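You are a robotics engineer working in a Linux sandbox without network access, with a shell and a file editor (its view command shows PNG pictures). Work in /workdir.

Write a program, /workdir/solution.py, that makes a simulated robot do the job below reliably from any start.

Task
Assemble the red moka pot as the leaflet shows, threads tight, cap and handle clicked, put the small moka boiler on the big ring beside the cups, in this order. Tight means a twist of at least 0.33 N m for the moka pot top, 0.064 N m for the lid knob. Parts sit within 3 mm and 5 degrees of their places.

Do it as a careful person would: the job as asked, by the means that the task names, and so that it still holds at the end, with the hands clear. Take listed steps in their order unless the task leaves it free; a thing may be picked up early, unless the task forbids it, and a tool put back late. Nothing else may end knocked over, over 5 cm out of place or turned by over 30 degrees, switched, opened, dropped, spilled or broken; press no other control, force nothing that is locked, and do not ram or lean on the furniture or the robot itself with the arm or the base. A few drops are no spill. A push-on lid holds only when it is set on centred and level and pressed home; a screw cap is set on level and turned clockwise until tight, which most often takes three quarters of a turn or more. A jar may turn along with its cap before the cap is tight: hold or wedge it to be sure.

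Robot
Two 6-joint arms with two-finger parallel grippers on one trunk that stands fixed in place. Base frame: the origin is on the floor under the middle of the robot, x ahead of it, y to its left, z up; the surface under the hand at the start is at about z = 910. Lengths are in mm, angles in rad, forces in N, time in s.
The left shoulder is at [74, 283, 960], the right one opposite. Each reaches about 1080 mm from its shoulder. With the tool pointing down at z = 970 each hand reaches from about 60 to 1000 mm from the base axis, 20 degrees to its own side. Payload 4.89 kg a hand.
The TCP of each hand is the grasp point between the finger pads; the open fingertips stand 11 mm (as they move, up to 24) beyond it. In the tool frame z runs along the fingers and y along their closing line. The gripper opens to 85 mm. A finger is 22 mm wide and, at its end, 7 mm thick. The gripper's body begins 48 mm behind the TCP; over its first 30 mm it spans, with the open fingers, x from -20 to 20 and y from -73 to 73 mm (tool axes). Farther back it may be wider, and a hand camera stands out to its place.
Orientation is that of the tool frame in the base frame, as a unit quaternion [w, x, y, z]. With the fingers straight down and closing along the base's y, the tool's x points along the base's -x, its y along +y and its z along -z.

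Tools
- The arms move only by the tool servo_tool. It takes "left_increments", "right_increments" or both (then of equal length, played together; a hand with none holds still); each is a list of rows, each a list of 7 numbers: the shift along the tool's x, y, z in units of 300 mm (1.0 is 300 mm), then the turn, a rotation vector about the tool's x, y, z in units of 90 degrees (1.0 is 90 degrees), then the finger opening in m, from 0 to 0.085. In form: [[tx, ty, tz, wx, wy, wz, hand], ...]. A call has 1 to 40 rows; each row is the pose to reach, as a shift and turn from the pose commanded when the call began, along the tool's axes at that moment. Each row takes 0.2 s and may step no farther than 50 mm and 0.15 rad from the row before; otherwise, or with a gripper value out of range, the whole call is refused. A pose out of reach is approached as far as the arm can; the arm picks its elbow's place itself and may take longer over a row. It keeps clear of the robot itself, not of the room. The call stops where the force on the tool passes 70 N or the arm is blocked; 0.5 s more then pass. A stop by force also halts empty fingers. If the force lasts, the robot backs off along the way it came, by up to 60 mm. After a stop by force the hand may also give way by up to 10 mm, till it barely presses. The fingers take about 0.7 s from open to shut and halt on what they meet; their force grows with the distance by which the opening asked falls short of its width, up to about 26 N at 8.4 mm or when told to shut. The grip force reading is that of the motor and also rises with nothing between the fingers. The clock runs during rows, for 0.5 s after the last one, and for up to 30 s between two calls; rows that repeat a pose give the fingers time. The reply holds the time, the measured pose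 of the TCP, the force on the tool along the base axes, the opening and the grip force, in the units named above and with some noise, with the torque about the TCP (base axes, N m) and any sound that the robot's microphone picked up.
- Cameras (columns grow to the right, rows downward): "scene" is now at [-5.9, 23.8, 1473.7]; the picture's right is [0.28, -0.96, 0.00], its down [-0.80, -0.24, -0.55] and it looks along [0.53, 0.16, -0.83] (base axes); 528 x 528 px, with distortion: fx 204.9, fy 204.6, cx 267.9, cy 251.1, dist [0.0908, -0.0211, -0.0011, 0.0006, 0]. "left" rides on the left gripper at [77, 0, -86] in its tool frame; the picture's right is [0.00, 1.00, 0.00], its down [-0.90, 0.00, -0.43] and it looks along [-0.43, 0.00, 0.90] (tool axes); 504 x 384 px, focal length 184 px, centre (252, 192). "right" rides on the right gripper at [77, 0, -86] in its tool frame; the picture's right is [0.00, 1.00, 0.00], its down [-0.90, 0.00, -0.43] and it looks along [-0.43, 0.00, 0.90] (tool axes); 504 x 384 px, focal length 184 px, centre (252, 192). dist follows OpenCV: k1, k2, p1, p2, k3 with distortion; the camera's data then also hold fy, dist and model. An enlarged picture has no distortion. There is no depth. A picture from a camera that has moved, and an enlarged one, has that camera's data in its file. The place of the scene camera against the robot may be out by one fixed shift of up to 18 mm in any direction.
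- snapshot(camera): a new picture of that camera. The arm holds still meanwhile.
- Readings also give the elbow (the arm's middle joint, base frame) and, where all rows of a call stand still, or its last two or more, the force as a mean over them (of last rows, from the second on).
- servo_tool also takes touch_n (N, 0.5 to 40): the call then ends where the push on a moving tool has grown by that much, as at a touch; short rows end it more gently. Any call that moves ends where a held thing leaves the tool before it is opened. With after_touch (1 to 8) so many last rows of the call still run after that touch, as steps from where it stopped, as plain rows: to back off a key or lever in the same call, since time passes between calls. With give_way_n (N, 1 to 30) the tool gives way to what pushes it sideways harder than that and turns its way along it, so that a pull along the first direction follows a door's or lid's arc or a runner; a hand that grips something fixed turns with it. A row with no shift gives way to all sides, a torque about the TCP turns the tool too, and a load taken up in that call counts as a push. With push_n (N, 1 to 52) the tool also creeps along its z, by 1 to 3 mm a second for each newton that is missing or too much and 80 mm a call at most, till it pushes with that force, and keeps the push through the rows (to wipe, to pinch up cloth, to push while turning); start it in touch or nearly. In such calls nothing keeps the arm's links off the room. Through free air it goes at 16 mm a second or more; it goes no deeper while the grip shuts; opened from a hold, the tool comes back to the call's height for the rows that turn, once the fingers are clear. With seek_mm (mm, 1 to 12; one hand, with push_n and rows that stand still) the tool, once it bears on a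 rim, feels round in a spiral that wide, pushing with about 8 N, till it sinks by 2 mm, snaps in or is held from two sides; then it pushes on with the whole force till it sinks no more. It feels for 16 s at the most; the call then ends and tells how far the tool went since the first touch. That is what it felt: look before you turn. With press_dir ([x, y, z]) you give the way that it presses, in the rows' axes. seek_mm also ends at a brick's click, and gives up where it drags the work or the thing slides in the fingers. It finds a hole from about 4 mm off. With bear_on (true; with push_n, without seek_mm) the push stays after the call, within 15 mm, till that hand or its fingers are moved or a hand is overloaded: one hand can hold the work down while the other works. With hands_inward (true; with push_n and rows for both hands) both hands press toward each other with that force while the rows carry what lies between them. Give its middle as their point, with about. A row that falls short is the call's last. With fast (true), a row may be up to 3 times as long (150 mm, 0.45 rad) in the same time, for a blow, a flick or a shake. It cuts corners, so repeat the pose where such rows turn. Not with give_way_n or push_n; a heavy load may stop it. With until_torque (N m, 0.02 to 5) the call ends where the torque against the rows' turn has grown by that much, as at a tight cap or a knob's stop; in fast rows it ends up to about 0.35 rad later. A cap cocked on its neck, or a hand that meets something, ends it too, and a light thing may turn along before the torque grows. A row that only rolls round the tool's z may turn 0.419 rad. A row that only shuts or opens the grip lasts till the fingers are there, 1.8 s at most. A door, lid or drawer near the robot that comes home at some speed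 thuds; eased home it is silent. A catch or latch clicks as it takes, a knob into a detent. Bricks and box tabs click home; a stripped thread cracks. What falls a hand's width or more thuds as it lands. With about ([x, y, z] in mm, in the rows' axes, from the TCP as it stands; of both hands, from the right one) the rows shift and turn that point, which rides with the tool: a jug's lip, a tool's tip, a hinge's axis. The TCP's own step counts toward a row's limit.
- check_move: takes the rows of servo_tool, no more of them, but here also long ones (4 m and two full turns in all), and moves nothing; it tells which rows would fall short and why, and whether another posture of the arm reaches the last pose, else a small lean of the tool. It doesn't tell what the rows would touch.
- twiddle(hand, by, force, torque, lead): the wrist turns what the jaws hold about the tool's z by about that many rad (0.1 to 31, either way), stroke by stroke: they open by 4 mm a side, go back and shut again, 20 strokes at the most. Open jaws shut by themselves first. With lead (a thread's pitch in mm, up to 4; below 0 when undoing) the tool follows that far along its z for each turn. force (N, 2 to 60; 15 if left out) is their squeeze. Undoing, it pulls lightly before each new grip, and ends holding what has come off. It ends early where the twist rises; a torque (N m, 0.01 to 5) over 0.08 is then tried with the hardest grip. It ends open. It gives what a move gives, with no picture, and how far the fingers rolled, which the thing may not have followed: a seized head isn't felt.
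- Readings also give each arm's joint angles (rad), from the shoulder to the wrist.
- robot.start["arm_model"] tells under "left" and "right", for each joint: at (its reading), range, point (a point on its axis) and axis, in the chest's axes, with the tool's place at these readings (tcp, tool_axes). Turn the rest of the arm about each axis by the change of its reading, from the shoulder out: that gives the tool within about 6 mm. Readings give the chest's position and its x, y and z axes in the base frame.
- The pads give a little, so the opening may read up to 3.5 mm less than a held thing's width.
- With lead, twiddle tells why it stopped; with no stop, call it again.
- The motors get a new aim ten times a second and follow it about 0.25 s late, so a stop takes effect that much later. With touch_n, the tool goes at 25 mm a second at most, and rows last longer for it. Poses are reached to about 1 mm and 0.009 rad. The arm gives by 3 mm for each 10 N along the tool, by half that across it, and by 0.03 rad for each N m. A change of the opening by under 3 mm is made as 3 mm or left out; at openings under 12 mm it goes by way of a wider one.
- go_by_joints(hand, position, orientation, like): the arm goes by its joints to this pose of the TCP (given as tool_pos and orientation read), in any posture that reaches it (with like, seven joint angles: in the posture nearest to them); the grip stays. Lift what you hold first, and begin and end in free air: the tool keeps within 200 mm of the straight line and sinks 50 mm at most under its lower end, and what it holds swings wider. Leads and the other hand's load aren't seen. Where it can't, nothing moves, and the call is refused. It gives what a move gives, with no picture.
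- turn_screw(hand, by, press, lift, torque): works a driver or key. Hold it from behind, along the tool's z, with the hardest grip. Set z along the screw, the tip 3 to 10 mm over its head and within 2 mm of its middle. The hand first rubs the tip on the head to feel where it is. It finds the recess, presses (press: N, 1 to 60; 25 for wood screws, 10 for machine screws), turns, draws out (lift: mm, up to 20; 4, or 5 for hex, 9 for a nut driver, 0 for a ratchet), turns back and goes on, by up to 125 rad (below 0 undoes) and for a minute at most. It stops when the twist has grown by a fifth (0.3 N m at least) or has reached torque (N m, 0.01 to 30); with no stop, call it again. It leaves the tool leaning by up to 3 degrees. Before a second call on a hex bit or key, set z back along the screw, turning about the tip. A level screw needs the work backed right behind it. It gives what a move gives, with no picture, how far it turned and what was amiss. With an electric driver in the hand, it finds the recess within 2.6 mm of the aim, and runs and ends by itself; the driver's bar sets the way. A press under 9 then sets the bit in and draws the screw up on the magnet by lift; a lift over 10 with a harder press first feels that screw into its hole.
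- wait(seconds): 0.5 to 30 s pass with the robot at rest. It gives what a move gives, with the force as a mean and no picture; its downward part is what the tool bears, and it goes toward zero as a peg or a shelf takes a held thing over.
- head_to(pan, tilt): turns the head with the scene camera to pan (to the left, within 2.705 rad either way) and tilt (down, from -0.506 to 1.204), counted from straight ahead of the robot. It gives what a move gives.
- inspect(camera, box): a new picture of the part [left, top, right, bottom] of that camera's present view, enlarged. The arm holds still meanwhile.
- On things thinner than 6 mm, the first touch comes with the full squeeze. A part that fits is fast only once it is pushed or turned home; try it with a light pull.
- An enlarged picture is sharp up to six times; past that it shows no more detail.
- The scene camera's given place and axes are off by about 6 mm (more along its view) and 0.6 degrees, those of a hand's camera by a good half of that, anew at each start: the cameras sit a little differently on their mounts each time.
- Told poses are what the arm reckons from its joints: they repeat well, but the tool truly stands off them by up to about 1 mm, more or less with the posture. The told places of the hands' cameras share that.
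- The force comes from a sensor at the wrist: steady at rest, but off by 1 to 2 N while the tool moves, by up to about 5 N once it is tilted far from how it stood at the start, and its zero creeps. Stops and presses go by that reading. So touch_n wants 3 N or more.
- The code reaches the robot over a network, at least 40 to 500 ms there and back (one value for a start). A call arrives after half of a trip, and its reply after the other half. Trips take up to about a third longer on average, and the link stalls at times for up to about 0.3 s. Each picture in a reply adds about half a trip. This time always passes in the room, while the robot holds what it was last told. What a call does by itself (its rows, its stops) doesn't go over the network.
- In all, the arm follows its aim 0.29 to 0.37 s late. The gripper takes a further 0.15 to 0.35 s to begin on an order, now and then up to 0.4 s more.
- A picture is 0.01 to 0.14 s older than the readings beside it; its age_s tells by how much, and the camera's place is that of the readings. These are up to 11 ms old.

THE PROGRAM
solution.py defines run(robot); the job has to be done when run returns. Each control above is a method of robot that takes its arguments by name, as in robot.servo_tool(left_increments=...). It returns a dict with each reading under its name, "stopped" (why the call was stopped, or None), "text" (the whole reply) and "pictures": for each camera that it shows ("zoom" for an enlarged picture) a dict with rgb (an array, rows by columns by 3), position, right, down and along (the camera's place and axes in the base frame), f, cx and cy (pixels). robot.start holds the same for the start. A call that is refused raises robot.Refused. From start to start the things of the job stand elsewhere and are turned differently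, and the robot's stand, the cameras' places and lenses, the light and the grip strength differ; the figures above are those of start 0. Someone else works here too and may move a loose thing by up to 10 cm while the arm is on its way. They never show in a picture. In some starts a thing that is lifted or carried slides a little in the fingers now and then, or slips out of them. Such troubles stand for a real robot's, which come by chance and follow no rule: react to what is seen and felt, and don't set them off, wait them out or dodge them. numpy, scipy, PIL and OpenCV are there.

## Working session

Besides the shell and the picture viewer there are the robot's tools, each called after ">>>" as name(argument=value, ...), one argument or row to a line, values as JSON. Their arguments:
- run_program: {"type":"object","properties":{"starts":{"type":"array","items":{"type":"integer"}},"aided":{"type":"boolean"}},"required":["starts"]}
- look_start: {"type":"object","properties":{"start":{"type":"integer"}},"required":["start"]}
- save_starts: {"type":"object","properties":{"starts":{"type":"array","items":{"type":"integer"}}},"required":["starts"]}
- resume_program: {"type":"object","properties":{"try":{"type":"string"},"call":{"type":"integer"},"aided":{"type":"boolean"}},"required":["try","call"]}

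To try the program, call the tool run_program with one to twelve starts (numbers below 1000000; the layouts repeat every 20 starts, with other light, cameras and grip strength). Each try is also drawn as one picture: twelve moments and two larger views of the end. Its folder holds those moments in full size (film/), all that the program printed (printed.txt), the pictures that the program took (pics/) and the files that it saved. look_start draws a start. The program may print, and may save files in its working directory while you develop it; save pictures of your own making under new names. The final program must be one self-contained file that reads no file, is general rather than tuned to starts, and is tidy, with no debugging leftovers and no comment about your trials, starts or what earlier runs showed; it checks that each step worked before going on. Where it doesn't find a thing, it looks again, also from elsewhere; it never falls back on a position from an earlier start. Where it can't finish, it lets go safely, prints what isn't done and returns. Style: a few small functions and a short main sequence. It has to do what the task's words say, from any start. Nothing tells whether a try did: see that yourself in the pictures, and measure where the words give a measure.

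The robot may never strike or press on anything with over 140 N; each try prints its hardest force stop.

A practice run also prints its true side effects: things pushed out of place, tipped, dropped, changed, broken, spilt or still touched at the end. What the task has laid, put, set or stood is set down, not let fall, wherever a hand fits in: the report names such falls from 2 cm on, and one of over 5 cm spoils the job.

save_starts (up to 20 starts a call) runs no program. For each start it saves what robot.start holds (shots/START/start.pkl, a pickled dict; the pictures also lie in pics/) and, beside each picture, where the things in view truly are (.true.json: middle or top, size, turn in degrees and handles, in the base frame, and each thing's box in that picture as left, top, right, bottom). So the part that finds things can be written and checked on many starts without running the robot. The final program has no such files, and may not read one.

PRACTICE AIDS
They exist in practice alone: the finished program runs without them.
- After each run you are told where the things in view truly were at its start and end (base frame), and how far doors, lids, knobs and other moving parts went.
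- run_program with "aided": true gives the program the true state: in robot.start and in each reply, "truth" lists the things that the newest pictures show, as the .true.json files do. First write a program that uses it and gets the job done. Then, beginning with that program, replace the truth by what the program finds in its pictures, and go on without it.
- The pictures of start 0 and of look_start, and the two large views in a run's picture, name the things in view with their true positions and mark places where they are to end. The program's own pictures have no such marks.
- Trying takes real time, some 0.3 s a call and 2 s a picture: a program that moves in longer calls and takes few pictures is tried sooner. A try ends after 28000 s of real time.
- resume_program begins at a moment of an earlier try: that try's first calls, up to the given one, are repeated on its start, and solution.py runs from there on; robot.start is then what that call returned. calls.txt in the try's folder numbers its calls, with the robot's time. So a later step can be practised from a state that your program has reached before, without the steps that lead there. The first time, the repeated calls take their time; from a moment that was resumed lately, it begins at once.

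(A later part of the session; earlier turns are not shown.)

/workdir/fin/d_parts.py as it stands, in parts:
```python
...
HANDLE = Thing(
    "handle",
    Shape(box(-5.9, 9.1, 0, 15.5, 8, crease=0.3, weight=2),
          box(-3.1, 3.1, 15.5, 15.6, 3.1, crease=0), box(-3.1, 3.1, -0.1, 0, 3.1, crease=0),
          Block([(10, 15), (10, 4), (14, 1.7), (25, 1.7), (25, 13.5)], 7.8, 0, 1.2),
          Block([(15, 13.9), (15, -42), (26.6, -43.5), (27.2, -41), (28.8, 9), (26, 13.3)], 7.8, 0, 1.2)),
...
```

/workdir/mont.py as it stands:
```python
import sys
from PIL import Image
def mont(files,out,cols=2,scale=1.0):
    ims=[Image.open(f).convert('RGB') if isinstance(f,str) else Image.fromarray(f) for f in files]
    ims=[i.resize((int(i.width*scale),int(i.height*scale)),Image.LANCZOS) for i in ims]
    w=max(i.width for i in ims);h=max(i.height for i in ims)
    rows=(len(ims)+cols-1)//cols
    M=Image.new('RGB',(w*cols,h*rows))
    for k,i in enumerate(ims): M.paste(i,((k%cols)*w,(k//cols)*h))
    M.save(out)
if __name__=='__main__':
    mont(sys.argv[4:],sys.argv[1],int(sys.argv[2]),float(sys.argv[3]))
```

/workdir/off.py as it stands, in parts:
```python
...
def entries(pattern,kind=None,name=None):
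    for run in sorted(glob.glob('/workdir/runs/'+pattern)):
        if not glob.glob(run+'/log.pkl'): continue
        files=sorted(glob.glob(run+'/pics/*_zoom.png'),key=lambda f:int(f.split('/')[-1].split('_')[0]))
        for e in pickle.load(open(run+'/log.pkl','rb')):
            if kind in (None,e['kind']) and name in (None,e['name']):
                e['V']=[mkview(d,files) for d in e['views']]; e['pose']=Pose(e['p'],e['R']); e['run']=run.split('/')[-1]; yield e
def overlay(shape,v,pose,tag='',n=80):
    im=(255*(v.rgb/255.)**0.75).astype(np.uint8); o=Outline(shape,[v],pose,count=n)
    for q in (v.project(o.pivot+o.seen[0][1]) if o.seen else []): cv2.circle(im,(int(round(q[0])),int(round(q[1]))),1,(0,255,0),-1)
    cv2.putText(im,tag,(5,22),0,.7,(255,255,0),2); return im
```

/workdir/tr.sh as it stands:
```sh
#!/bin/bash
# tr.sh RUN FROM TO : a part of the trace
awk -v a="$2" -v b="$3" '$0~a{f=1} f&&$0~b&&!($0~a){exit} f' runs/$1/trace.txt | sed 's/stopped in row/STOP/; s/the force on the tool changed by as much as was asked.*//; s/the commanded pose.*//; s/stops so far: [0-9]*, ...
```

```bash
cd /workdir && ./tr.sh 040_start11 "> take handle" "> install lid" | grep -v "inspect\|^[0-9]* [0-9.]* [lr] [0-9]*  \[.*J6 [-0-9.]* $" | head -60; ./tr.sh 040_start11 "> hand_over" "Trouble" 
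```

```text
  # > take handle  right  real 1034 cpu 165
  # fit_anyhow handle 0.50 at [ 451.1 -151.   925.7] d [ 0.3 -0.2 -0.8] rot [ 0.  -1.2  0.4] tilt 88.8 yaw -89 true [437.0, -161.0] foot 896.5 tilt 90 yaw -90.0
  # locate handle 0.46 at [ 451.1 -151.   925.7] d [0. 0. 0.] rot [ 0.  -0.1  0.1] tilt 88.7 yaw -89 true [437.0, -161.0] foot 896.5 tilt 90 yaw -90.0
372 578.1 r 7 touch_n=4 [421.1, -171.8, 951.3] F [-0.1, -0.2, -0.3] T [0.03, -0.02, 0.01] g 25.7 0.0 J6 0.302 
373 579.6 r 4 touch_n=4 [420.8, -171.7, 943.6] F [0.1, 0.4, -0.8] T [-0.06, 0.0, 0.01] g 25.7 0.1 J6 0.302 
  # check_hold handle 0.51 at [ 451.7 -151.2  941.2] d [-0.3 -0.7 -0.5] rot [ 0.1 -0.5 -0.6] tilt 88.2 yaw -89 true [438.0, -162.0] foot 911.5 tilt 90 yaw -89.0
  # check_hold handle 0.52 at [ 447.9 -151.2  944.7] d [ 3.4 -0.8 -4.1] rot [-0.7  4.3 -1. ] tilt 93.0 yaw -88 true [438.0, -162.0] foot 911.5 tilt 90 yaw -89.0
  # > hand_over right real 1052 cpu 167
  # check_hold handle 0.15 at [ 430.8  -47.9 1049.8] d [-0.   1.4  0.1] rot [ 0.5  3.1 -1.4] tilt 47.5 yaw 1 true [442.0, -49.0] foot 997.5 tilt 90 yaw -1.0
  # check_hold handle 0.21 at [ 431.1  -43.4 1047.3] d [-1.5  1.1  5.1] rot [ 5.4 21.3  2. ] tilt 65.6 yaw -5 true [442.0, -49.0] foot 997.5 tilt 90 yaw -1.0
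  # hand_over handle 0.06 at [ 433.1  -48.6 1046.9] d [ 0.9 -0.6 -3. ] rot [-7.   3.3  1.9] tilt 51.3 yaw 2 true [442.0, -49.0] foot 997.5 tilt 90 yaw -1.0
##  Trouble: the handle is not seen in the other hand
  # > install handle real 1076 cpu 168
  # > hand_over right real 1076 cpu 168
  # check_hold handle 0.17 at [ 429.8  -47.2 1051.1] d [-1.8  1.1 -0.4] rot [ 2.3  4.4 -1.7] tilt 48.8 yaw -0 true [441.0, -49.0] foot 997.5 tilt 90 yaw 0.0
  # check_hold handle 0.36 at [ 429.2  -42.7 1035.8] d [ 5.9  1.8 13.6] rot [ 1.1 36.1  0.8] tilt 80.4 yaw -1 true [441.0, -49.0] foot 997.5 tilt 90 yaw 0.0
  # hand_over handle 0.12 at [ 428.7  -39.5 1038.9] d [-0.5  3.2  3.1] rot [-0.8  0.1 -1.9] tilt 81.2 yaw -3 true [441.0, -49.0] foot 997.5 tilt 90 yaw 0.0
##  Trouble: the handle is not seen in the other hand
  # > install handle real 1112 cpu 169
  # > hand_over right real 1112 cpu 169
  # check_hold handle 0.40 at [ 431.2  -47.5 1048.9] d [0.5 0.4 0.5] rot [-0.3  0.5 -0.3] tilt 81.0 yaw -0 true [443.0, -54.0] foot 1011.5 tilt 90 yaw 0.0
  # check_hold handle 0.71 at [ 432.1  -37.4 1037.1] d [ 1.7 -0.4 16. ] rot [-0.6 14.8  0.7] tilt 95.2 yaw -1 true [443.0, -54.0] foot 1011.5 tilt 90 yaw 0.0
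413 665.3 l 3  [439.6, 26.7, 1036.7] F [-1.4, -1.8, 0.9] T [0.09, 0.02, 0.21] g 30.0 0.2 J6 -0.337 the left forearm leant on something, up to 42 N | hardest press of base, trunk or arm so fa
##  Trouble: STOP 3 (left hand): the arm was blocked (forearm on something outside); 
414 667.1 l 5  [440.3, 72.1, 1032.1] F [-2.3, -2.4, 1.3] T [0.14, 0.02, 0.34] g 30.0 0.1 J6 0.817 the left forearm leant on something, up to 6 N | hardest press of base, trunk or arm so far:
415 668.7 r 4  [454.1, -87.2, 1099.0] F [-0.5, -0.5, -1.8] T [0.16, -0.05, -0.08] g 12.5 27.2 J6 -1.471 hardest press of base, trunk or arm so far: 33 N | stops so far: 1
  # > install handle real 1131 cpu 170
  # > measure_seat handle right real 1131 cpu 170
416 669.9 l 2  [440.3, 71.5, 1064.8] F [-1.4, -3.0, 1.1] T [0.11, 0.01, 0.2] g 30.0 0.0 J6 0.813 hardest press of base, trunk or arm so far: 33 N | stops so far: 1
417 675.5 l 24  [417.6, 558.2, 1303.0] F [0.3, 0.3, 0.0] T [-0.02, 0.06, -0.02] g 30.0 0.0 J6 -0.726 hardest press of base, trunk or arm so far: 33 N | stops so far: 1
418 677.7 r 7  [432.9, 107.7, 1103.3] F [-0.2, -0.9, -0.9] T [0.12, -0.04, 0.01] g 12.5 26.7 J6 -0.82 hardest press of base, trunk or arm so far: 33 N | stops so far: 1
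420 679.9 r 6  [587.9, 107.1, 1103.8] F [-0.7, -0.2, -1.4] T [0.01, -0.11, 0.0] g 12.5 27.4 J6 -0.963 hardest press of base, trunk or arm so far: 33 N | stops so far: 1
  # fit_anyhow pot 0.45 at [529.9  50.7 909.8] d [-0.8 -0.5  0.2] rot [-0.1 -0.  -0. ] tilt 0.1 yaw 180 true [531.0, 54.0] foot 910.0 tilt 0 yaw 171.0
  # fit_anyhow pot 0.46 at [529.9  50.7 909.8] d [-0. -0. -0.] rot [-0.   0.  -0.5] tilt 0.1 yaw 179 true [531.0, 54.0] foot 910.0 tilt 0 yaw 171.0
  # measure_seat top 0.51 at [529.9  50.8 956.8] d [-0.   0.1  0. ] rot [-0.  -0.   0.8] tilt 0.0 yaw -180 true [526.0, 52.0] foot 956.5 tilt 0 yaw 180.0
  # > put_in right handle  real 1142 cpu 171
  # > set_down right  real 1142 cpu 171
422 684.7 r 11  [409.0, -0.2, 955.1] F [-0.7, -0.6, -0.6] T [0.04, -0.07, -0.05] g 12.5 27.0 J6 -0.497 hardest press of base, trunk or arm so far: 33 N | stops so far: 1
  # check_hold handle 0.64 at [414.1  53.  938. ] d [ 0.4 -0.9 -0.4] rot [ 0.4  0.1 -0.1] tilt 94.8 yaw -29 true [416.0, 34.0] foot 912.5 tilt 90 yaw -29.0
  # check_hold handle 0.62 at [413.9  53.  938. ] d [ 0.5 -0.7 -0.5] rot [ 0.2  0.1 -0.3] tilt 94.8 yaw -29 true [416.0, 34.0] foot 912.5 tilt 90 yaw -29.0
424 686.2 r 2  [408.9, 0.8, 950.2] F [-0.9, -0.4, -1.3] T [0.08, -0.13, -0.07] g 12.5 27.5 J6 -0.492 hardest press of base, trunk or arm so far: 33 N | stops so far: 1
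425 687.4 r 2 touch_n=4 [409.2, 0.7, 944.4] F [-1.0, -0.5, -0.8] T [0.05, -0.11, -0.08] g 12.5 27.3 J6 -0.492 hardest press of base, trunk or arm so far: 33 N | stops so far: 1
426 689.5 r 11 touch_n=4 [409.0, 0.5, 934.8] F [-0.5, -0.1, 0.2] T [0.06, -0.1, -0.08] g 12.5 26.8 J6 -0.492 hardest press of base, trunk or arm so far: 33 N | stops so far: 1 | STOP 8 (righ
  # release handle foot [414.1  53.8 918.1] tilt 94.4
427 691.0 r 1  [409.0, 0.5, 934.8] F [-0.9, -0.6, -0.8] T [0.07, -0.11, -0.06] g 23.3 0.0 J6 -0.492 hardest press of base, trunk or arm so far: 33 N | stops so far: 1
428 692.4 r 3  [399.0, -17.7, 955.5] F [-0.7, -0.6, -1.7] T [0.17, -0.13, -0.06] g 23.3 0.0 J6 -0.525 hardest press of base, trunk or arm so far: 33 N | stops so far: 1
##  Trouble: the handle has to be taken anew
429 694.2 r 5  [383.5, -46.1, 986.6] F [-1.3, -0.2, -1.5] T [0.1, -0.19, -0.15] g 23.3 0.1 J6 -0.586 hardest press of base, trunk or arm so far: 33 N | stops so far: 1
  # > install handle real 1153 cpu 172
  # > measure_seat handle left real 1153 cpu 172
430 695.5 r 2  [382.9, -46.6, 1012.3] F [-0.8, -0.4, -1.6] T [0.12, -0.14, -0.09] g 23.3 0.1 J6 -0.585 hardest press of base, trunk or arm so far: 33 N | stops so far: 1
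431 700.6 r 21  [520.9, -640.4, 1299.6] F [0.3, 0.5, -0.5] T [-0.07, 0.04, 0.0] g 23.3 0.1 J6 -0.712 hardest press of base, trunk or arm so far: 33 N | stops so far: 1
432 704.7 l 16  [566.5, 130.5, 1100.4] F [0.4, 1.7, 0.7] T [-0.23, 0.08, -0.01] g 30.0 0.1 J6 0.291 hardest press of base, trunk or arm so far: 33 N | stops so far: 1
434 706.8 l 6  [566.2, -26.9, 1102.2] F [0.9, 0.9, -0.2] T [-0.11, 0.14, -0.02] g 30.0 0.2 J6 0.527 hardest press of base, trunk or arm so far: 33 N | stops so far: 1
  # fit_anyhow pot 0.52 at [530.8  51.1 909.5] d [ 0.9  0.4 -0.3] rot [0. 0. 0.] tilt 0.0 yaw 179 true [531.0, 54.0] foot 910.0 tilt 0 yaw 171.0
  # fit_anyhow pot 0.52 at [530.9  51.1 909.5] d [ 0.   0.1 -0. ] rot [ 0.  -0.   0.5] tilt 0.0 yaw 180 true [531.0, 54.0] foot 910.0 tilt 0 yaw 171.0
  # measure_seat top 0.55 at [530.8  51.1 956.5] d [-0.1  0.   0. ] rot [ 0.   0.  -0.1] tilt 0.0 yaw 180 true [526.0, 52.0] foot 956.5 tilt 0 yaw 180.0
  # > take handle  right  real 1163 cpu 173
436 713.2 l 20  [420.1, 558.5, 1304.2] F [0.4, 0.5, -0.2] T [-0.05, 0.06, -0.01] g 30.0 0.0 J6 -0.723 hardest press of base, trunk or arm so far: 33 N | stops so far: 1
437 719.3 r 26  [566.2, 108.7, 1062.8] F [-0.2, -0.3, -0.5] T [0.04, -0.04, 0.01] g 25.9 0.1 J6 -0.419 hardest press of base, trunk or arm so far: 33 N | stops so far: 1
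  # > hand_over right real 1052 cpu 167
377 584.5 r 2  [421.2, -172.5, 979.3] F [-0.3, 0.2, -1.4] T [-0.03, -0.04, 0.0] g 12.5 26.7 J6 0.291 
378 588.1 r 14  [452.5, -82.3, 1040.8] F [-0.4, -0.4, -1.7] T [0.13, -0.03, -0.06] g 12.5 27.3 J6 -1.45 
379 inspect right 97
  # check_hold handle 0.15 at [ 430.8  -47.9 1049.8] d [-0.   1.4  0.1] rot [ 0.5  3.1 -1.4] tilt 47.5 yaw 1 true [442.0, -49.0] foot 997.5 tilt 90 yaw -1.0
  # check_hold handle 0.21 at [ 431.1  -43.4 1047.3] d [-1.5  1.1  5.1] rot [ 5.4 21.3  2. ] tilt 65.6 yaw -5 true [442.0, -49.0] foot 997.5 tilt 90 yaw -1.0
380 595.3 l 30  [437.1, 61.7, 1161.7] F [-0.1, -1.1, 1.1] T [0.19, -0.01, 0.0] g 30.0 0.1 J6 -2.95 
381 596.3 l 1  [437.2, 61.7, 1161.6] F [-0.1, -0.9, 1.2] T [0.17, -0.01, -0.01] g 30.0 0.1 J6 -2.948 
382 597.7 l 3  [388.3, 41.2, 1097.5] F [0.5, -0.4, 1.1] T [0.13, 0.05, -0.06] g 30.0 0.1 J6 -2.845 
383 inspect left 98
384 599.2 l 3  [427.7, -8.7, 1146.8] F [-0.9, -0.7, 0.3] T [0.06, -0.1, 0.08] g 30.0 0.1 J6 -2.719 
385 inspect left 99
386 600.7 l 3  [438.2, -5.1, 1094.0] F [-0.9, -1.2, 1.4] T [0.24, -0.1, 0.07] g 30.0 0.1 J6 -2.74 
387 inspect left 100
  # hand_over handle 0.06 at [ 433.1  -48.6 1046.9] d [ 0.9 -0.6 -3. ] rot [-7.   3.3  1.9] tilt 51.3 yaw 2 true [442.0, -49.0] foot 997.5 tilt 90 yaw -1.0
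```

```bash
cd /workdir && cat > t_ho.py <<'P'
from off import *
ims=[]
for run in sys.argv[1:]:
    E=[e for e in entries(run,None,'handle') if e['kind'] in('check_hold','hand_over')]
    last=None
    for e in E[:int(7)]:
        if e['call']==last and e['kind']=='check_hold' : continue
        last=e['call']
        for v in e['V']: ims.append(overlay(HANDLE.shape,v,e['pose'],f"{e['run'][4:]} {e['kind'][:5]} {e['score']:.2f}"))
mont(ims[:16],'pics/m.png',4,0.8)
P
python3 t_ho.py 040_start9 040_start11
```

```text
(no output)
```

View /workdir/pics/m.png

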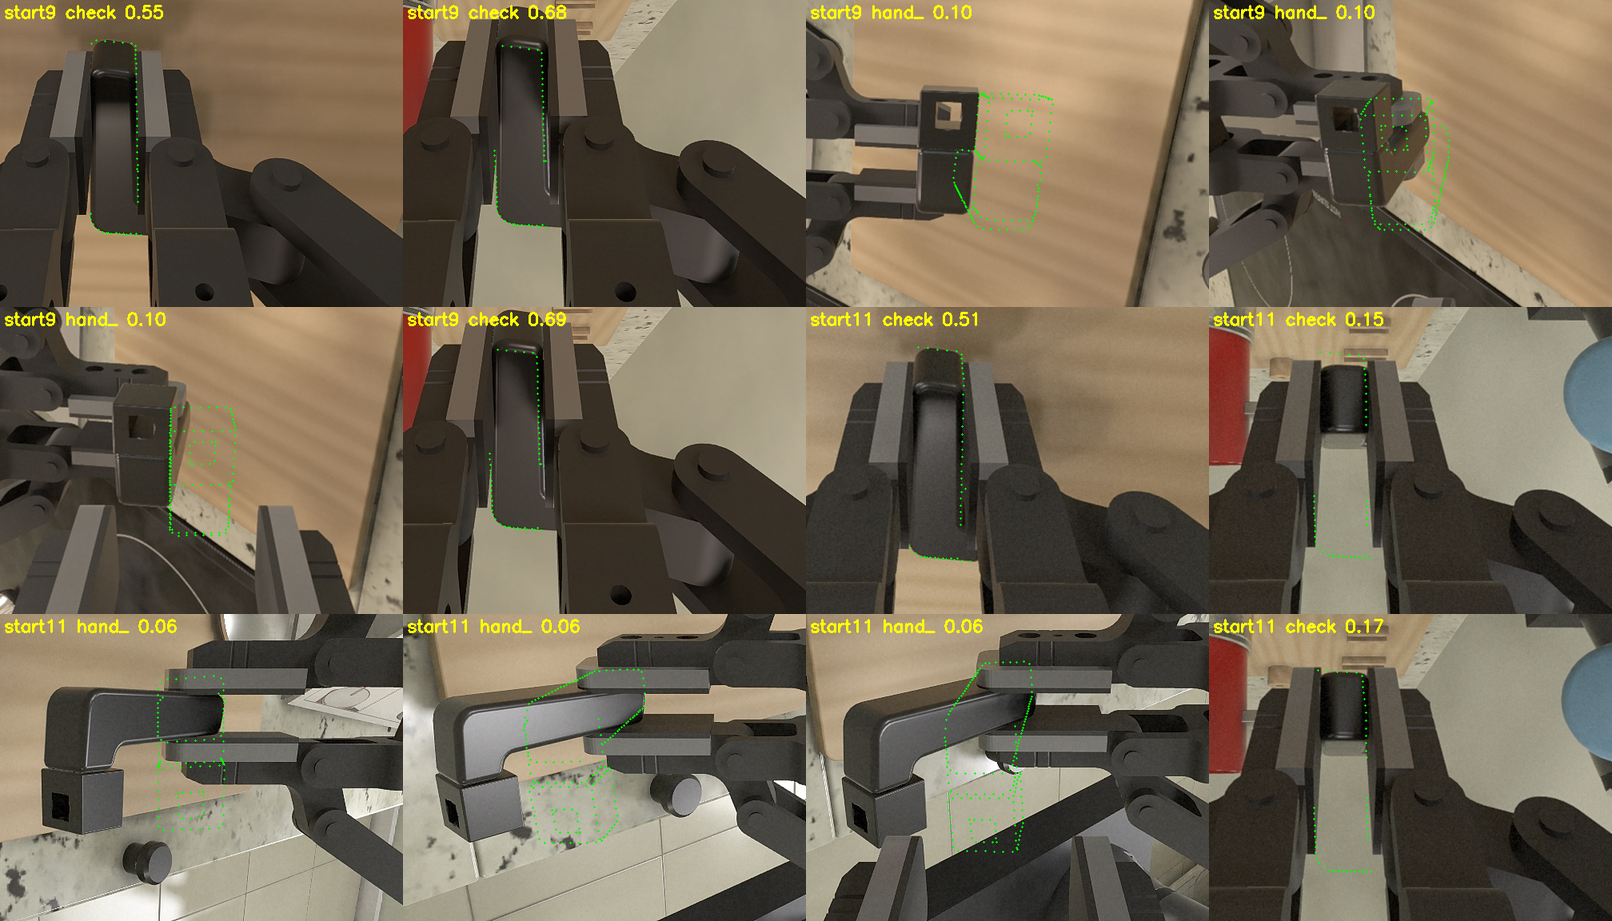

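```bash
cd /workdir && W=230 ./tr.sh 040_start15 "> hand_over" "> set_down" | grep -v inspect | sed 's/hardest press.*//' | head -50; echo; W=200 ./tr.sh 040_start16 "> hand_over" "Trouble" | grep -v inspect | tail -48
```

```text
  # > hand_over right real 1087 cpu 174
377 580.8 r 2  [352.2, -271.4, 977.4] F [-0.3, -0.4, -0.4] T [0.04, -0.05, 0.01] g 12.4 21.7 J6 0.0 
378 584.5 r 15  [449.2, -211.1, 1041.6] F [0.2, -1.0, 2.7] T [-0.18, -0.06, 0.12] g 12.0 20.5 J6 -1.92 
  # check_hold handle 0.29 at [ 427.2 -180.  1051. ] d [-1.9  0.3 -0.6] rot [ 1.4  4.1 -0.5] tilt 51.3 yaw 0 true [440.0, -177.0] foot 985.5 tilt 123 yaw -2.0
  # check_hold handle 0.48 at [ 426.9 -175.3 1019.1] d [17.2  0.8 25.3] rot [ 2.9 60.6  0.6] tilt 107.7 yaw -0 true [440.0, -177.0] foot 985.5 tilt 123 yaw -2.0
380 590.2 l 30  [434.6, -14.8, 1171.9] F [0.9, 1.8, -1.1] T [-0.04, 0.02, -0.16] g 30.4 0.0 J6 -0.407 left hand out of reach, approached as far as the arm can: row 23 (row 23: joint 4 at its end (1 is at the shoulder); short by 13
381 591.5 l 7  [418.7, -39.6, 1103.3] F [0.4, 2.1, -1.1] T [-0.03, 0.01, -0.11] g 30.4 0.1 J6 -0.623 the left forearm leant on something, up to 42 N | stops so far: 1 | STOP 4 (left hand): the arm was blocked (forearm on something
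##  Trouble: STOP 4 (left hand): the arm was blocked (forearm on something outside); 
382 593.1 l 4  [421.7, 3.5, 1088.9] F [0.7, 1.5, -1.5] T [-0.11, -0.01, -0.16] g 30.4 0.1 J6 -0.328 the left forearm leant on something, up to 23 N | stops so far: 1
383 594.6 r 4  [448.9, -210.9, 1086.3] F [0.2, -0.7, 1.8] T [-0.13, -0.06, 0.1] g 12.0 20.5 J6 -1.92 stops so far: 1
  # > install handle real 1101 cpu 175
  # > measure_seat handle right real 1101 cpu 175
384 595.9 l 3  [421.8, 3.9, 1139.9] F [0.9, 1.5, -1.2] T [-0.06, 0.01, -0.19] g 30.4 0.2 J6 -0.326 stops so far: 1
385 601.3 l 23  [420.3, 560.9, 1297.8] F [1.0, -0.1, -0.5] T [0.01, 0.14, 0.0] g 30.4 0.0 J6 -0.728 stops so far: 1
386 603.5 r 7  [428.1, -24.8, 1102.9] F [-0.3, -1.2, 0.1] T [0.16, -0.07, 0.02] g 12.0 20.8 J6 -0.997 stops so far: 1
388 605.6 r 6  [583.6, -25.4, 1104.2] F [-0.1, -0.6, -0.3] T [0.07, -0.02, 0.02] g 12.0 20.0 J6 -1.127 stops so far: 1
  # fit_anyhow pot 0.50 at [526.1 -81.1 909.1] d [-0.5  0.8 -0.2] rot [0.1 0.1 0. ] tilt 0.0 yaw 179 true [528.0, -80.0] foot 910.0 tilt 0 yaw 140.0
  # fit_anyhow pot 0.51 at [526.1 -81.1 909.1] d [-0.  0.  0.] rot [ 0.   0.  -0.5] tilt 0.0 yaw 179 true [528.0, -80.0] foot 910.0 tilt 0 yaw 140.0
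  # measure_seat top 0.55 at [526.1 -81.2 956.1] d [-0.  -0.1  0. ] rot [ 0.  -0.   0.4] tilt 0.0 yaw 179 true [523.0, -81.0] foot 956.5 tilt 0 yaw 179.0
  # > put_in right handle  real 1113 cpu 176

  # > hand_over right real 1120 cpu 208
413 647.5 r 2  [348.3, -228.2, 978.2] F [-0.3, 0.1, 0.0] T [-0.07, -0.03, 0.01] g 12.4 18.4 J6 0.087 
414 650.8 r 13  [365.3, -143.0, 1041.1] F [-2.1, -1.7, -0.5] T [0.15, -0.22, -0.18] g 12.4 18.6 J6 -1.703 
  # check_hold handle 0.52 at [ 343.2 -108.  1049.7] d [-1.1 -1.   1.8] rot [-2.4 -3.  -2.4] tilt 41.5 yaw 3 true [355.0, -119.0] foot 1009.5 tilt 45 yaw 0.0
  # check_hold handle 0.59 at [ 344.6 -104.8 1051.7] d [-4.8 -2.4  2.6] rot [-0.6 14.8 -0.5] tilt 59.3 yaw 0 true [355.0, -119.0] foot 1009.5 tilt 45 yaw 0.0
416 656.7 l 24  [345.8, -4.6, 1166.5] F [-0.8, 0.8, -0.2] T [-0.14, -0.09, 0.04] g 30.0 0.0 J6 -2.56 
417 658.0 l 3  [295.6, -23.8, 1103.0] F [-0.8, 0.2, -0.1] T [-0.07, -0.11, 0.04] g 30.0 0.0 J6 -2.431 
419 659.5 l 3  [339.4, -74.3, 1148.5] F [-1.2, 0.2, -0.7] T [-0.14, -0.14, 0.07] g 30.0 0.0 J6 -2.374 
421 660.9 l 3  [348.1, -66.9, 1095.4] F [-0.7, 0.1, 0.3] T [-0.03, -0.08, 0.03] g 30.0 0.0 J6 -2.402 
  # hand_over handle 0.40 at [ 343.8 -108.7 1049.2] d [ 0.6 -0.7 -0.5] rot [-3.4 -0.5 -3. ] tilt 44.9 yaw -0 true [355.0, -119.0] foot 1009.5 tilt 45 yaw 0.0
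423 662.5 l 2  [351.0, -74.0, 1084.2] F [-0.7, 0.4, -0.2] T [-0.12, -0.09, 0.04] g 30.0 0.1 J6 -2.463 
424 663.8 l 3 touch_n=4 [351.0, -84.4, 1074.3] F [-0.5, 0.8, 0.1] T [-0.1, -0.06, 0.01] g 30.0 0.1 J6 -2.44 
425 665.5 l 5 touch_n=4 [350.5, -89.9, 1068.0] F [-0.6, 0.5, -0.5] T [-0.16, -0.06, 0.02] g 30.0 0.1 J6 -2.426 
426 667.0 l 1  [350.5, -89.9, 1068.0] F [-1.2, -0.2, 0.9] T [0.05, -0.09, -0.05] g 16.0 25.5 J6 -2.426 
427 668.3 r 1  [365.1, -142.8, 1040.9] F [-1.7, -0.6, -0.4] T [0.06, -0.2, -0.12] g 25.6 0.1 J6 -1.698 
428 670.2 r 6  [364.4, -206.9, 1104.7] F [-1.9, -0.6, -0.6] T [0.09, -0.19, -0.17] g 25.6 0.1 J6 -1.998 
429 674.2 r 16  [520.4, -639.6, 1300.0] F [-0.5, -0.1, 0.1] T [-0.03, -0.06, 0.03] g 25.6 0.1 J6 -0.71 
  # check_hold handle 0.57 at [ 342.4 -109.1 1047.9] d [-1.3 -0.6  1.2] rot [-0.7  0.1  0. ] tilt 45.6 yaw -0 true [355.0, -119.0] foot 1009.5 tilt 46 yaw 0.0
  # check_hold handle 0.58 at [ 342.4 -109.1 1047.9] d [-1.3 -0.6  1.3] rot [-0.7  0.2  0.1] tilt 45.6 yaw -0 true [355.0, -119.0] foot 1009.5 tilt 46 yaw 0.0
  # > put_in left handle  real 1150 cpu 210
431 680.4 l 25  [392.8, -4.5, 1080.8] F [0.2, -0.4, -0.1] T [0.05, 0.03, 0.01] g 16.0 25.7 J6 0.529 
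  # check_hold handle 0.55 at [ 399.6   -5.3 1053. ] d [ 1.2  1.  -0. ] rot [ 0.2 -0.7 -0.1] tilt 0.9 yaw 173 true [389.0, -4.0] foot 1009.5 tilt 0 yaw 173.0
  # check_hold handle 0.55 at [ 399.6   -5.4 1053. ] d [ 1.2  1.  -0. ] rot [ 0.2 -0.7 -0.1] tilt 0.9 yaw 173 true [389.0, -4.0] foot 1009.5 tilt 0 yaw 173.0
433 681.9 l 2  [394.3, -5.5, 1075.4] F [0.8, -0.8, 0.3] T [0.1, 0.11, 0.01] g 16.0 26.1 J6 0.529 
434 683.4 l 4 touch_n=4 [394.3, -5.7, 1058.9] F [0.6, -0.7, -0.1] T [0.11, 0.08, 0.0] g 16.0 25.5 J6 0.529 
435 684.3 l 1 touch_n=4 [394.3, -5.7, 1059.1] F [0.1, -0.3, 0.3] T [0.04, 0.0, 0.0] g 16.0 25.6 J6 0.529 
436 685.4 l 2  [394.6, -5.5, 1060.1] F [0.6, -1.3, 0.1] T [0.19, 0.07, 0.0] g 16.0 25.5 J6 0.529 
437 686.8 l 10 touch_n=4 [394.1, -5.5, 1057.3] F [0.6, -1.0, 1.0] T [0.14, 0.05, 0.02] g 16.0 25.8 J6 0.529 STOP 4 (left hand): 
438 687.9 l 2  [394.4, -5.7, 1063.2] F [0.3, -1.4, -0.4] T [0.2, 0.03, -0.02] g 16.0 25.8 J6 0.529 
439 689.0 l 2  [395.4, -5.7, 1060.1] F [0.5, -1.3, -0.4] T [0.19, 0.07, 0.0] g 16.0 26.1 J6 0.525 
440 690.3 l 10 touch_n=4 [395.3, -5.5, 1057.2] F [-0.1, -0.9, 1.0] T [0.16, -0.01, 0.01] g 16.0 26.0 J6 0.525 STOP 3 (left hand): 
441 691.4 l 2  [395.6, -5.6, 1063.4] F [0.8, -0.9, -0.8] T [0.12, 0.1, -0.01] g 16.0 25.6 J6 0.525 
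442 692.5 l 2  [393.5, -6.7, 1059.9] F [-0.2, -0.6, 0.1] T [0.1, -0.04, -0.01] g 16.0 25.9 J6 0.529 
443 693.9 l 10 touch_n=4 [393.5, -6.6, 1057.3] F [0.4, -0.8, 0.9] T [0.12, 0.04, 0.0] g 16.0 25.4 J6 0.529 STOP 4 (left hand): 
444 695.0 l 2  [393.5, -6.5, 1063.6] F [0.0, -1.4, -0.2] T [0.22, -0.02, -0.01] g 16.0 26.1 J6 0.529 
445 696.1 l 2  [394.5, -4.4, 1059.3] F [0.7, -0.6, -0.1] T [0.09, 0.07, -0.01] g 16.0 25.9 J6 0.525 
446 697.5 l 10 touch_n=4 [394.4, -4.6, 1057.3] F [0.3, -1.0, 1.5] T [0.12, 0.05, -0.01] g 16.0 26.2 J6 0.525 STOP 4 (left hand): 
447 698.6 l 2  [394.0, -4.5, 1063.5] F [0.6, -1.0, -0.7] T [0.14, 0.06, -0.01] g 16.0 26.1 J6 0.525 
448 699.8 l 2  [394.4, -6.4, 1059.3] F [0.4, -1.0, 0.2] T [0.15, 0.05, -0.01] g 16.0 25.8 J6 0.539 
449 701.1 l 10 touch_n=4 [394.2, -6.5, 1057.2] F [0.1, -1.1, 1.6] T [0.16, 0.02, 0.01] g 16.0 25.9 J6 0.539 STOP 4 (left hand): 
450 702.2 l 2  [394.3, -6.3, 1063.4] F [0.7, -0.3, -0.4] T [0.04, 0.08, -0.01] g 16.0 26.4 J6 0.539 
451 703.3 l 2  [393.4, -5.2, 1059.9] F [0.7, -0.9, -0.3] T [0.12, 0.09, 0.0] g 16.0 25.9 J6 0.529 
452 704.6 l 10 touch_n=4 [393.4, -5.3, 1057.1] F [-0.1, -1.2, 0.9] T [0.18, -0.01, 0.03] g 16.0 25.9 J6 0.529 STOP 4 (left hand): 
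453 705.7 l 2  [393.2, -5.1, 1063.4] F [0.3, -0.9, 0.0] T [0.13, 0.03, 0.0] g 16.0 25.7 J6 0.529 
454 706.9 l 2  [395.5, -6.0, 1060.2] F [0.5, -0.8, 0.0] T [0.11, 0.07, -0.01] g 16.0 25.8 J6 0.529 
455 708.2 l 10 touch_n=4 [395.2, -6.0, 1057.2] F [0.5, -0.6, 1.1] T [0.08, 0.11, 0.0] g 16.0 25.7 J6 0.529 STOP 4 (left hand): 
456 709.4 l 2  [395.4, -5.8, 1062.9] F [0.5, -0.8, -0.4] T [0.11, 0.07, 0.0] g 16.0 25.9 J6 0.525 
```

```bash
cd /workdir && W=200 ./tr.sh 040_start16 "> install handle" "> install lid" | grep "#" | grep -v "check_hold\|> "; W=200 ./tr.sh 040_start16 "does not go in" "> see_on_pot" | grep -v inspect | head -30;  grep -h "measure_seat top" runs/040*/trace.txt | cut -c1-150
```

```text
  # fit_anyhow pot 0.47 at [441.  -11.1 909.9] d [-0.1 -0.1  0. ] rot [-0.  0.  0.] tilt 0.0 yaw 178 true [440.0, -13.0] foot 910.0 tilt 0 yaw -49.0
  # fit_anyhow pot 0.48 at [440.9 -11.2 909.9] d [-0.1 -0.1  0. ] rot [-0.1  0.  -3.4] tilt 0.1 yaw 174 true [440.0, -13.0] foot 910.0 tilt 0 yaw -49.0
  # measure_seat top 0.51 at [441.1 -11.1 956.9] d [0.2 0.1 0. ] rot [ 0.  -0.  -1.1] tilt 0.0 yaw 173 true [437.0, -11.0] foot 956.5 tilt 0 yaw -179.0
  # fit_anyhow handle 0.55 at [ 375.6 -203.9  925.7] d [ 0.4 -0.1 -0.2] rot [1.2 0.1 0.2] tilt 90.5 yaw -84 true [362.0, -217.0] foot 896.5 tilt 90 yaw -85.0
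  # locate handle 0.52 at [ 375.7 -203.9  925.6] d [ 0.   0.  -0.1] rot [-0.5 -0.6  0.1] tilt 89.9 yaw -83 true [362.0, -217.0] foot 896.5 tilt 90 yaw -85.0
  # hand_over handle 0.40 at [ 343.8 -108.7 1049.2] d [ 0.6 -0.7 -0.5] rot [-3.4 -0.5 -3. ] tilt 44.9 yaw -0 true [355.0, -119.0] foot 1009.5 tilt 45 yaw 0.0
##  Trouble: the handle does not go in
  # fit_anyhow pot 0.47 at [441.3 -11.2 909.8] d [ 0.4 -0.  -0.1] rot [ 0.  -0.1  0. ] tilt 0.0 yaw 174 true [440.0, -13.0] foot 910.0 tilt 0 yaw -49.0
  # fit_anyhow pot 0.49 at [441.3 -11.1 909.8] d [-0.1  0.1 -0. ] rot [0.  0.  0.2] tilt 0.0 yaw -179 true [440.0, -13.0] foot 910.0 tilt 0 yaw -49.0
  # measure_seat top 0.53 at [441.3 -11.1 956.8] d [ 0. -0.  0.] rot [-0.  0.  0.] tilt 0.0 yaw -179 true [437.0, -11.0] foot 956.5 tilt 0 yaw -179.0
  # release handle foot [ 400.9  -11.9 1016.8] tilt 0.2
  # fit_on_pot handle 0.40 at [ 400.1  -12.1 1017.7] d [-0.7 -0.7  0.7] rot [ 0.2 -0.3 -0.4] tilt 0.3 yaw -180 true [389.0, -12.0] foot 973.5 tilt 0 yaw -180.0
  # fit_on_pot handle 0.38 at [ 399.8  -12.2 1015.9] d [-0.9 -0.7 -1.1] rot [-0.   0.8 -0.4] tilt 0.8 yaw -180 true [389.0, -12.0] foot 972.5 tilt 0 yaw -180.0
##  Trouble: the handle does not go in
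457 710.9 l 4  [395.5, -6.1, 1108.2] F [0.8, -0.8, -0.6] T [0.11, 0.12, -0.01] g 16.0 25.4 J6 0.525 
  # > install handle real 1197 cpu 210
  # > measure_seat handle left real 1197 cpu 210
458 712.0 l 2  [395.4, -5.9, 1129.0] F [0.4, -0.6, -0.6] T [0.09, 0.05, -0.02] g 16.0 25.6 J6 0.525 
459 714.1 l 7  [467.8, -93.3, 1103.7] F [0.9, -0.7, 0.1] T [0.1, 0.12, 0.01] g 16.0 25.4 J6 0.572 
461 716.2 l 6  [486.0, 61.1, 1103.9] F [0.6, -1.5, 0.5] T [0.22, 0.08, -0.02] g 16.0 25.9 J6 0.337 
  # fit_anyhow pot 0.47 at [441.3 -11.2 909.8] d [ 0.4 -0.  -0.1] rot [ 0.  -0.1  0. ] tilt 0.0 yaw 174 true [440.0, -13.0] foot 910.0 tilt 0 yaw -49.0
  # fit_anyhow pot 0.49 at [441.3 -11.1 909.8] d [-0.1  0.1 -0. ] rot [0.  0.  0.2] tilt 0.0 yaw -179 true [440.0, -13.0] foot 910.0 tilt 0 yaw -49.0
  # measure_seat top 0.53 at [441.3 -11.1 956.8] d [ 0. -0.  0.] rot [-0.  0.  0.] tilt 0.0 yaw -179 true [437.0, -11.0] foot 956.5 tilt 0 yaw -179.0
  # > put_in left handle  real 1208 cpu 212
463 719.1 l 2  [486.2, 60.7, 1132.9] F [0.8, -1.0, 0.1] T [0.15, 0.09, 0.0] g 16.0 26.1 J6 0.337 
464 721.2 l 7  [394.0, -11.5, 1081.0] F [0.5, -0.5, 0.3] T [0.08, 0.07, 0.0] g 16.0 25.5 J6 0.661 
  # check_hold handle 0.57 at [ 400.9  -11.2 1052.9] d [-0.5  0.2  0.2] rot [ 0.2  0.1 -0.1] tilt 0.4 yaw -180 true [389.0, -12.0] foot 1010.5 tilt 1 yaw -180.0
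  # check_hold handle 0.57 at [ 400.9  -11.2 1052.9] d [-0.5  0.1  0.2] rot [ 0.2  0.1 -0.1] tilt 0.4 yaw -180 true [389.0, -12.0] foot 1010.5 tilt 1 yaw -180.0
466 722.7 l 2  [393.9, -12.6, 1075.9] F [0.5, -0.9, 0.1] T [0.12, 0.06, 0.0] g 16.0 25.6 J6 0.668 
467 724.2 l 4 touch_n=4 [393.8, -12.2, 1059.8] F [0.4, -1.1, 0.3] T [0.15, 0.05, 0.01] g 16.0 25.6 J6 0.668 
468 725.1 l 1 touch_n=4 [393.7, -12.1, 1059.8] F [0.0, -0.6, 0.4] T [0.08, -0.02, 0.01] g 16.0 25.6 J6 0.668 
469 726.2 l 2  [393.7, -12.1, 1059.8] F [0.2, -0.9, 0.2] T [0.12, 0.02, 0.01] g 16.0 25.4 J6 0.668 
470 728.8 l 10 touch_n=4 [393.8, -12.4, 1044.8] F [0.1, -0.5, 1.0] T [0.07, -0.02, 0.02] g 16.0 25.4 J6 0.668 STOP 10 (left hand): 
  # release handle foot [ 400.9  -11.9 1016.8] tilt 0.2
471 730.1 l 1  [393.8, -12.4, 1044.8] F [0.1, -0.4, 0.3] T [0.04, 0.0, 0.02] g 23.5 0.1 J6 0.668 
472 731.4 l 3  [393.6, -12.2, 1070.6] F [0.7, -0.8, 0.1] T [0.11, 0.08, -0.01] g 23.5 0.1 J6 0.668 
  # > measure_seat top left real 794 cpu 154
  # measure_seat top 0.52 at [618.4  13.2 955.9] d [0.2 0.  0. ] rot [-0. -0. -0.] tilt 0.0 yaw 179 true [614.0, 13.0] foot 956.5 tilt 0 yaw 179.0
  # measure_seat top 0.56 at [618.4  13.1 955.6] d [-0.1  0.2  0. ] rot [ 0. -0.  0.] tilt 0.0 yaw 179 true [614.0, 13.0] foot 956.5 tilt 0 yaw 179.0
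  # measure_seat top 0.60 at [618.8  13.3 955.8] d [-0.1 -0.   0. ] rot [-0.  -0.  -0.8] tilt 0.0 yaw 178 true [615.0, 13.0] foot 956.5 tilt 0 yaw 179
  # > measure_seat top left real 793 cpu 153
  # measure_seat top 0.54 at [530.8  51.2 956.5] d [-0.2 -0.   0. ] rot [-0.  -0.   0.3] tilt 0.0 yaw 176 true [526.0, 52.0] foot 956.5 tilt 0 yaw 180
  # measure_seat top 0.53 at [530.6  51.1 956.6] d [-0.1 -0.1  0. ] rot [ 0.  0. -0.] tilt 0.0 yaw 180 true [526.0, 52.0] foot 956.5 tilt 0 yaw 180.0
  # measure_seat top 0.51 at [529.9  50.8 956.8] d [-0.   0.1  0. ] rot [-0.  -0.   0.8] tilt 0.0 yaw -180 true [526.0, 52.0] foot 956.5 tilt 0 yaw 18
  # measure_seat top 0.55 at [530.8  51.1 956.5] d [-0.1  0.   0. ] rot [ 0.   0.  -0.1] tilt 0.0 yaw 180 true [526.0, 52.0] foot 956.5 tilt 0 yaw 180
  # measure_seat top 0.54 at [532.2  50.8 956.6] d [-0.1 -0.1  0. ] rot [ 0.   0.  -0.9] tilt 0.0 yaw 180 true [528.0, 51.0] foot 956.5 tilt 0 yaw -18
  # > measure_seat top left real 788 cpu 155
  # measure_seat top 0.46 at [487.   51.9 956.2] d [ 0.  -0.1  0. ] rot [-0.  -0.   3.2] tilt 0.0 yaw -179 true [482.0, 52.0] foot 956.5 tilt 0 yaw -1
  # measure_seat top 0.48 at [487.2  52.1 956.3] d [ 0.1 -0.2  0. ] rot [ 0.   0.  -0.1] tilt 0.0 yaw -179 true [482.0, 52.0] foot 956.5 tilt 0 yaw -1
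  # measure_seat top 0.47 at [487.2  52.1 956.4] d [0.1 0.  0. ] rot [ 0.   0.  -0.3] tilt 0.0 yaw -179 true [482.0, 52.0] foot 956.5 tilt 0 yaw -179.
  # > measure_seat top left real 779 cpu 153
  # measure_seat top 0.52 at [617.3 119.6 957.1] d [0.1 0.3 0. ] rot [ 0. -0.  0.] tilt 0.0 yaw 179 true [613.0, 120.0] foot 956.5 tilt 0 yaw 178.0
  # measure_seat top 0.57 at [617.3 119.4 957.1] d [-0.3  0.2  0. ] rot [ 0.  -0.   0.4] tilt 0.0 yaw 179 true [613.0, 120.0] foot 956.5 tilt 0 yaw 17
  # measure_seat top 0.58 at [617.7 119.4 957.3] d [-0.3 -0.1  0. ] rot [-0.   0.  -0.9] tilt 0.0 yaw 178 true [613.0, 120.0] foot 956.5 tilt 0 yaw 17
  # > measure_seat top left real 817 cpu 159
  # measure_seat top 0.54 at [525.6 -81.1 956.1] d [-0.2 -0.   0. ] rot [ 0.  -0.   0.6] tilt 0.0 yaw 179 true [523.0, -81.0] foot 956.5 tilt 0 yaw 17
  # measure_seat top 0.52 at [526.4 -81.8 956.2] d [-0.2  0.1  0. ] rot [-0.   0.  -0.1] tilt 0.0 yaw 179 true [523.0, -81.0] foot 956.5 tilt 0 yaw 17
  # measure_seat top 0.55 at [526.1 -81.2 956.1] d [-0.  -0.1  0. ] rot [ 0.  -0.   0.4] tilt 0.0 yaw 179 true [523.0, -81.0] foot 956.5 tilt 0 yaw 17
  # measure_seat top 0.51 at [525.9 -81.1 955.9] d [-0.1  0.   0. ] rot [ 0. -0.  0.] tilt 0.0 yaw 179 true [523.0, -81.0] foot 956.5 tilt 0 yaw 179.0
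  # measure_seat top 0.51 at [526.6 -81.6 956.1] d [-0.3  0.1  0. ] rot [-0.   0.  -0.1] tilt 0.0 yaw 179 true [523.0, -81.0] foot 956.5 tilt 0 yaw 17
  # measure_seat top 0.58 at [526.7 -81.7 956.1] d [-0.3 -0.   0. ] rot [-0.   0.  -0.8] tilt 0.0 yaw 179 true [523.0, -81.0] foot 956.5 tilt 0 yaw 17
  # > measure_seat top left real 866 cpu 194
  # measure_seat top 0.52 at [441.2 -11.  956.8] d [ 0. -0.  0.] rot [-0.   0.   2.8] tilt 0.0 yaw -179 true [437.0, -11.0] foot 956.5 tilt 0 yaw -179
  # measure_seat top 0.51 at [441.1 -11.1 956.9] d [0.2 0.1 0. ] rot [ 0.  -0.  -1.1] tilt 0.0 yaw 173 true [437.0, -11.0] foot 956.5 tilt 0 yaw -179.
  # measure_seat top 0.53 at [441.3 -11.1 956.8] d [ 0. -0.  0.] rot [-0.  0.  0.] tilt 0.0 yaw -179 true [437.0, -11.0] foot 956.5 tilt 0 yaw -179.0
  # measure_seat top 0.57 at [441.5 -11.4 957. ] d [ 0.  -0.1  0. ] rot [ 0.  -0.  -0.6] tilt 0.0 yaw -180 true [438.0, -12.0] foot 956.5 tilt 0 yaw -
  # > measure_seat top left real 812 cpu 151
  # measure_seat top 0.52 at [609.4 154.5 957. ] d [ 0. -0.  0.] rot [ 0.  -0.  -0.4] tilt 0.0 yaw 177 true [605.0, 154.0] foot 956.5 tilt 0 yaw -178.
  # measure_seat top 0.53 at [609.5 154.4 957.4] d [ 0.2 -0.1  0. ] rot [-0.   0.   0.1] tilt 0.0 yaw -178 true [605.0, 154.0] foot 956.5 tilt 0 yaw -
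```

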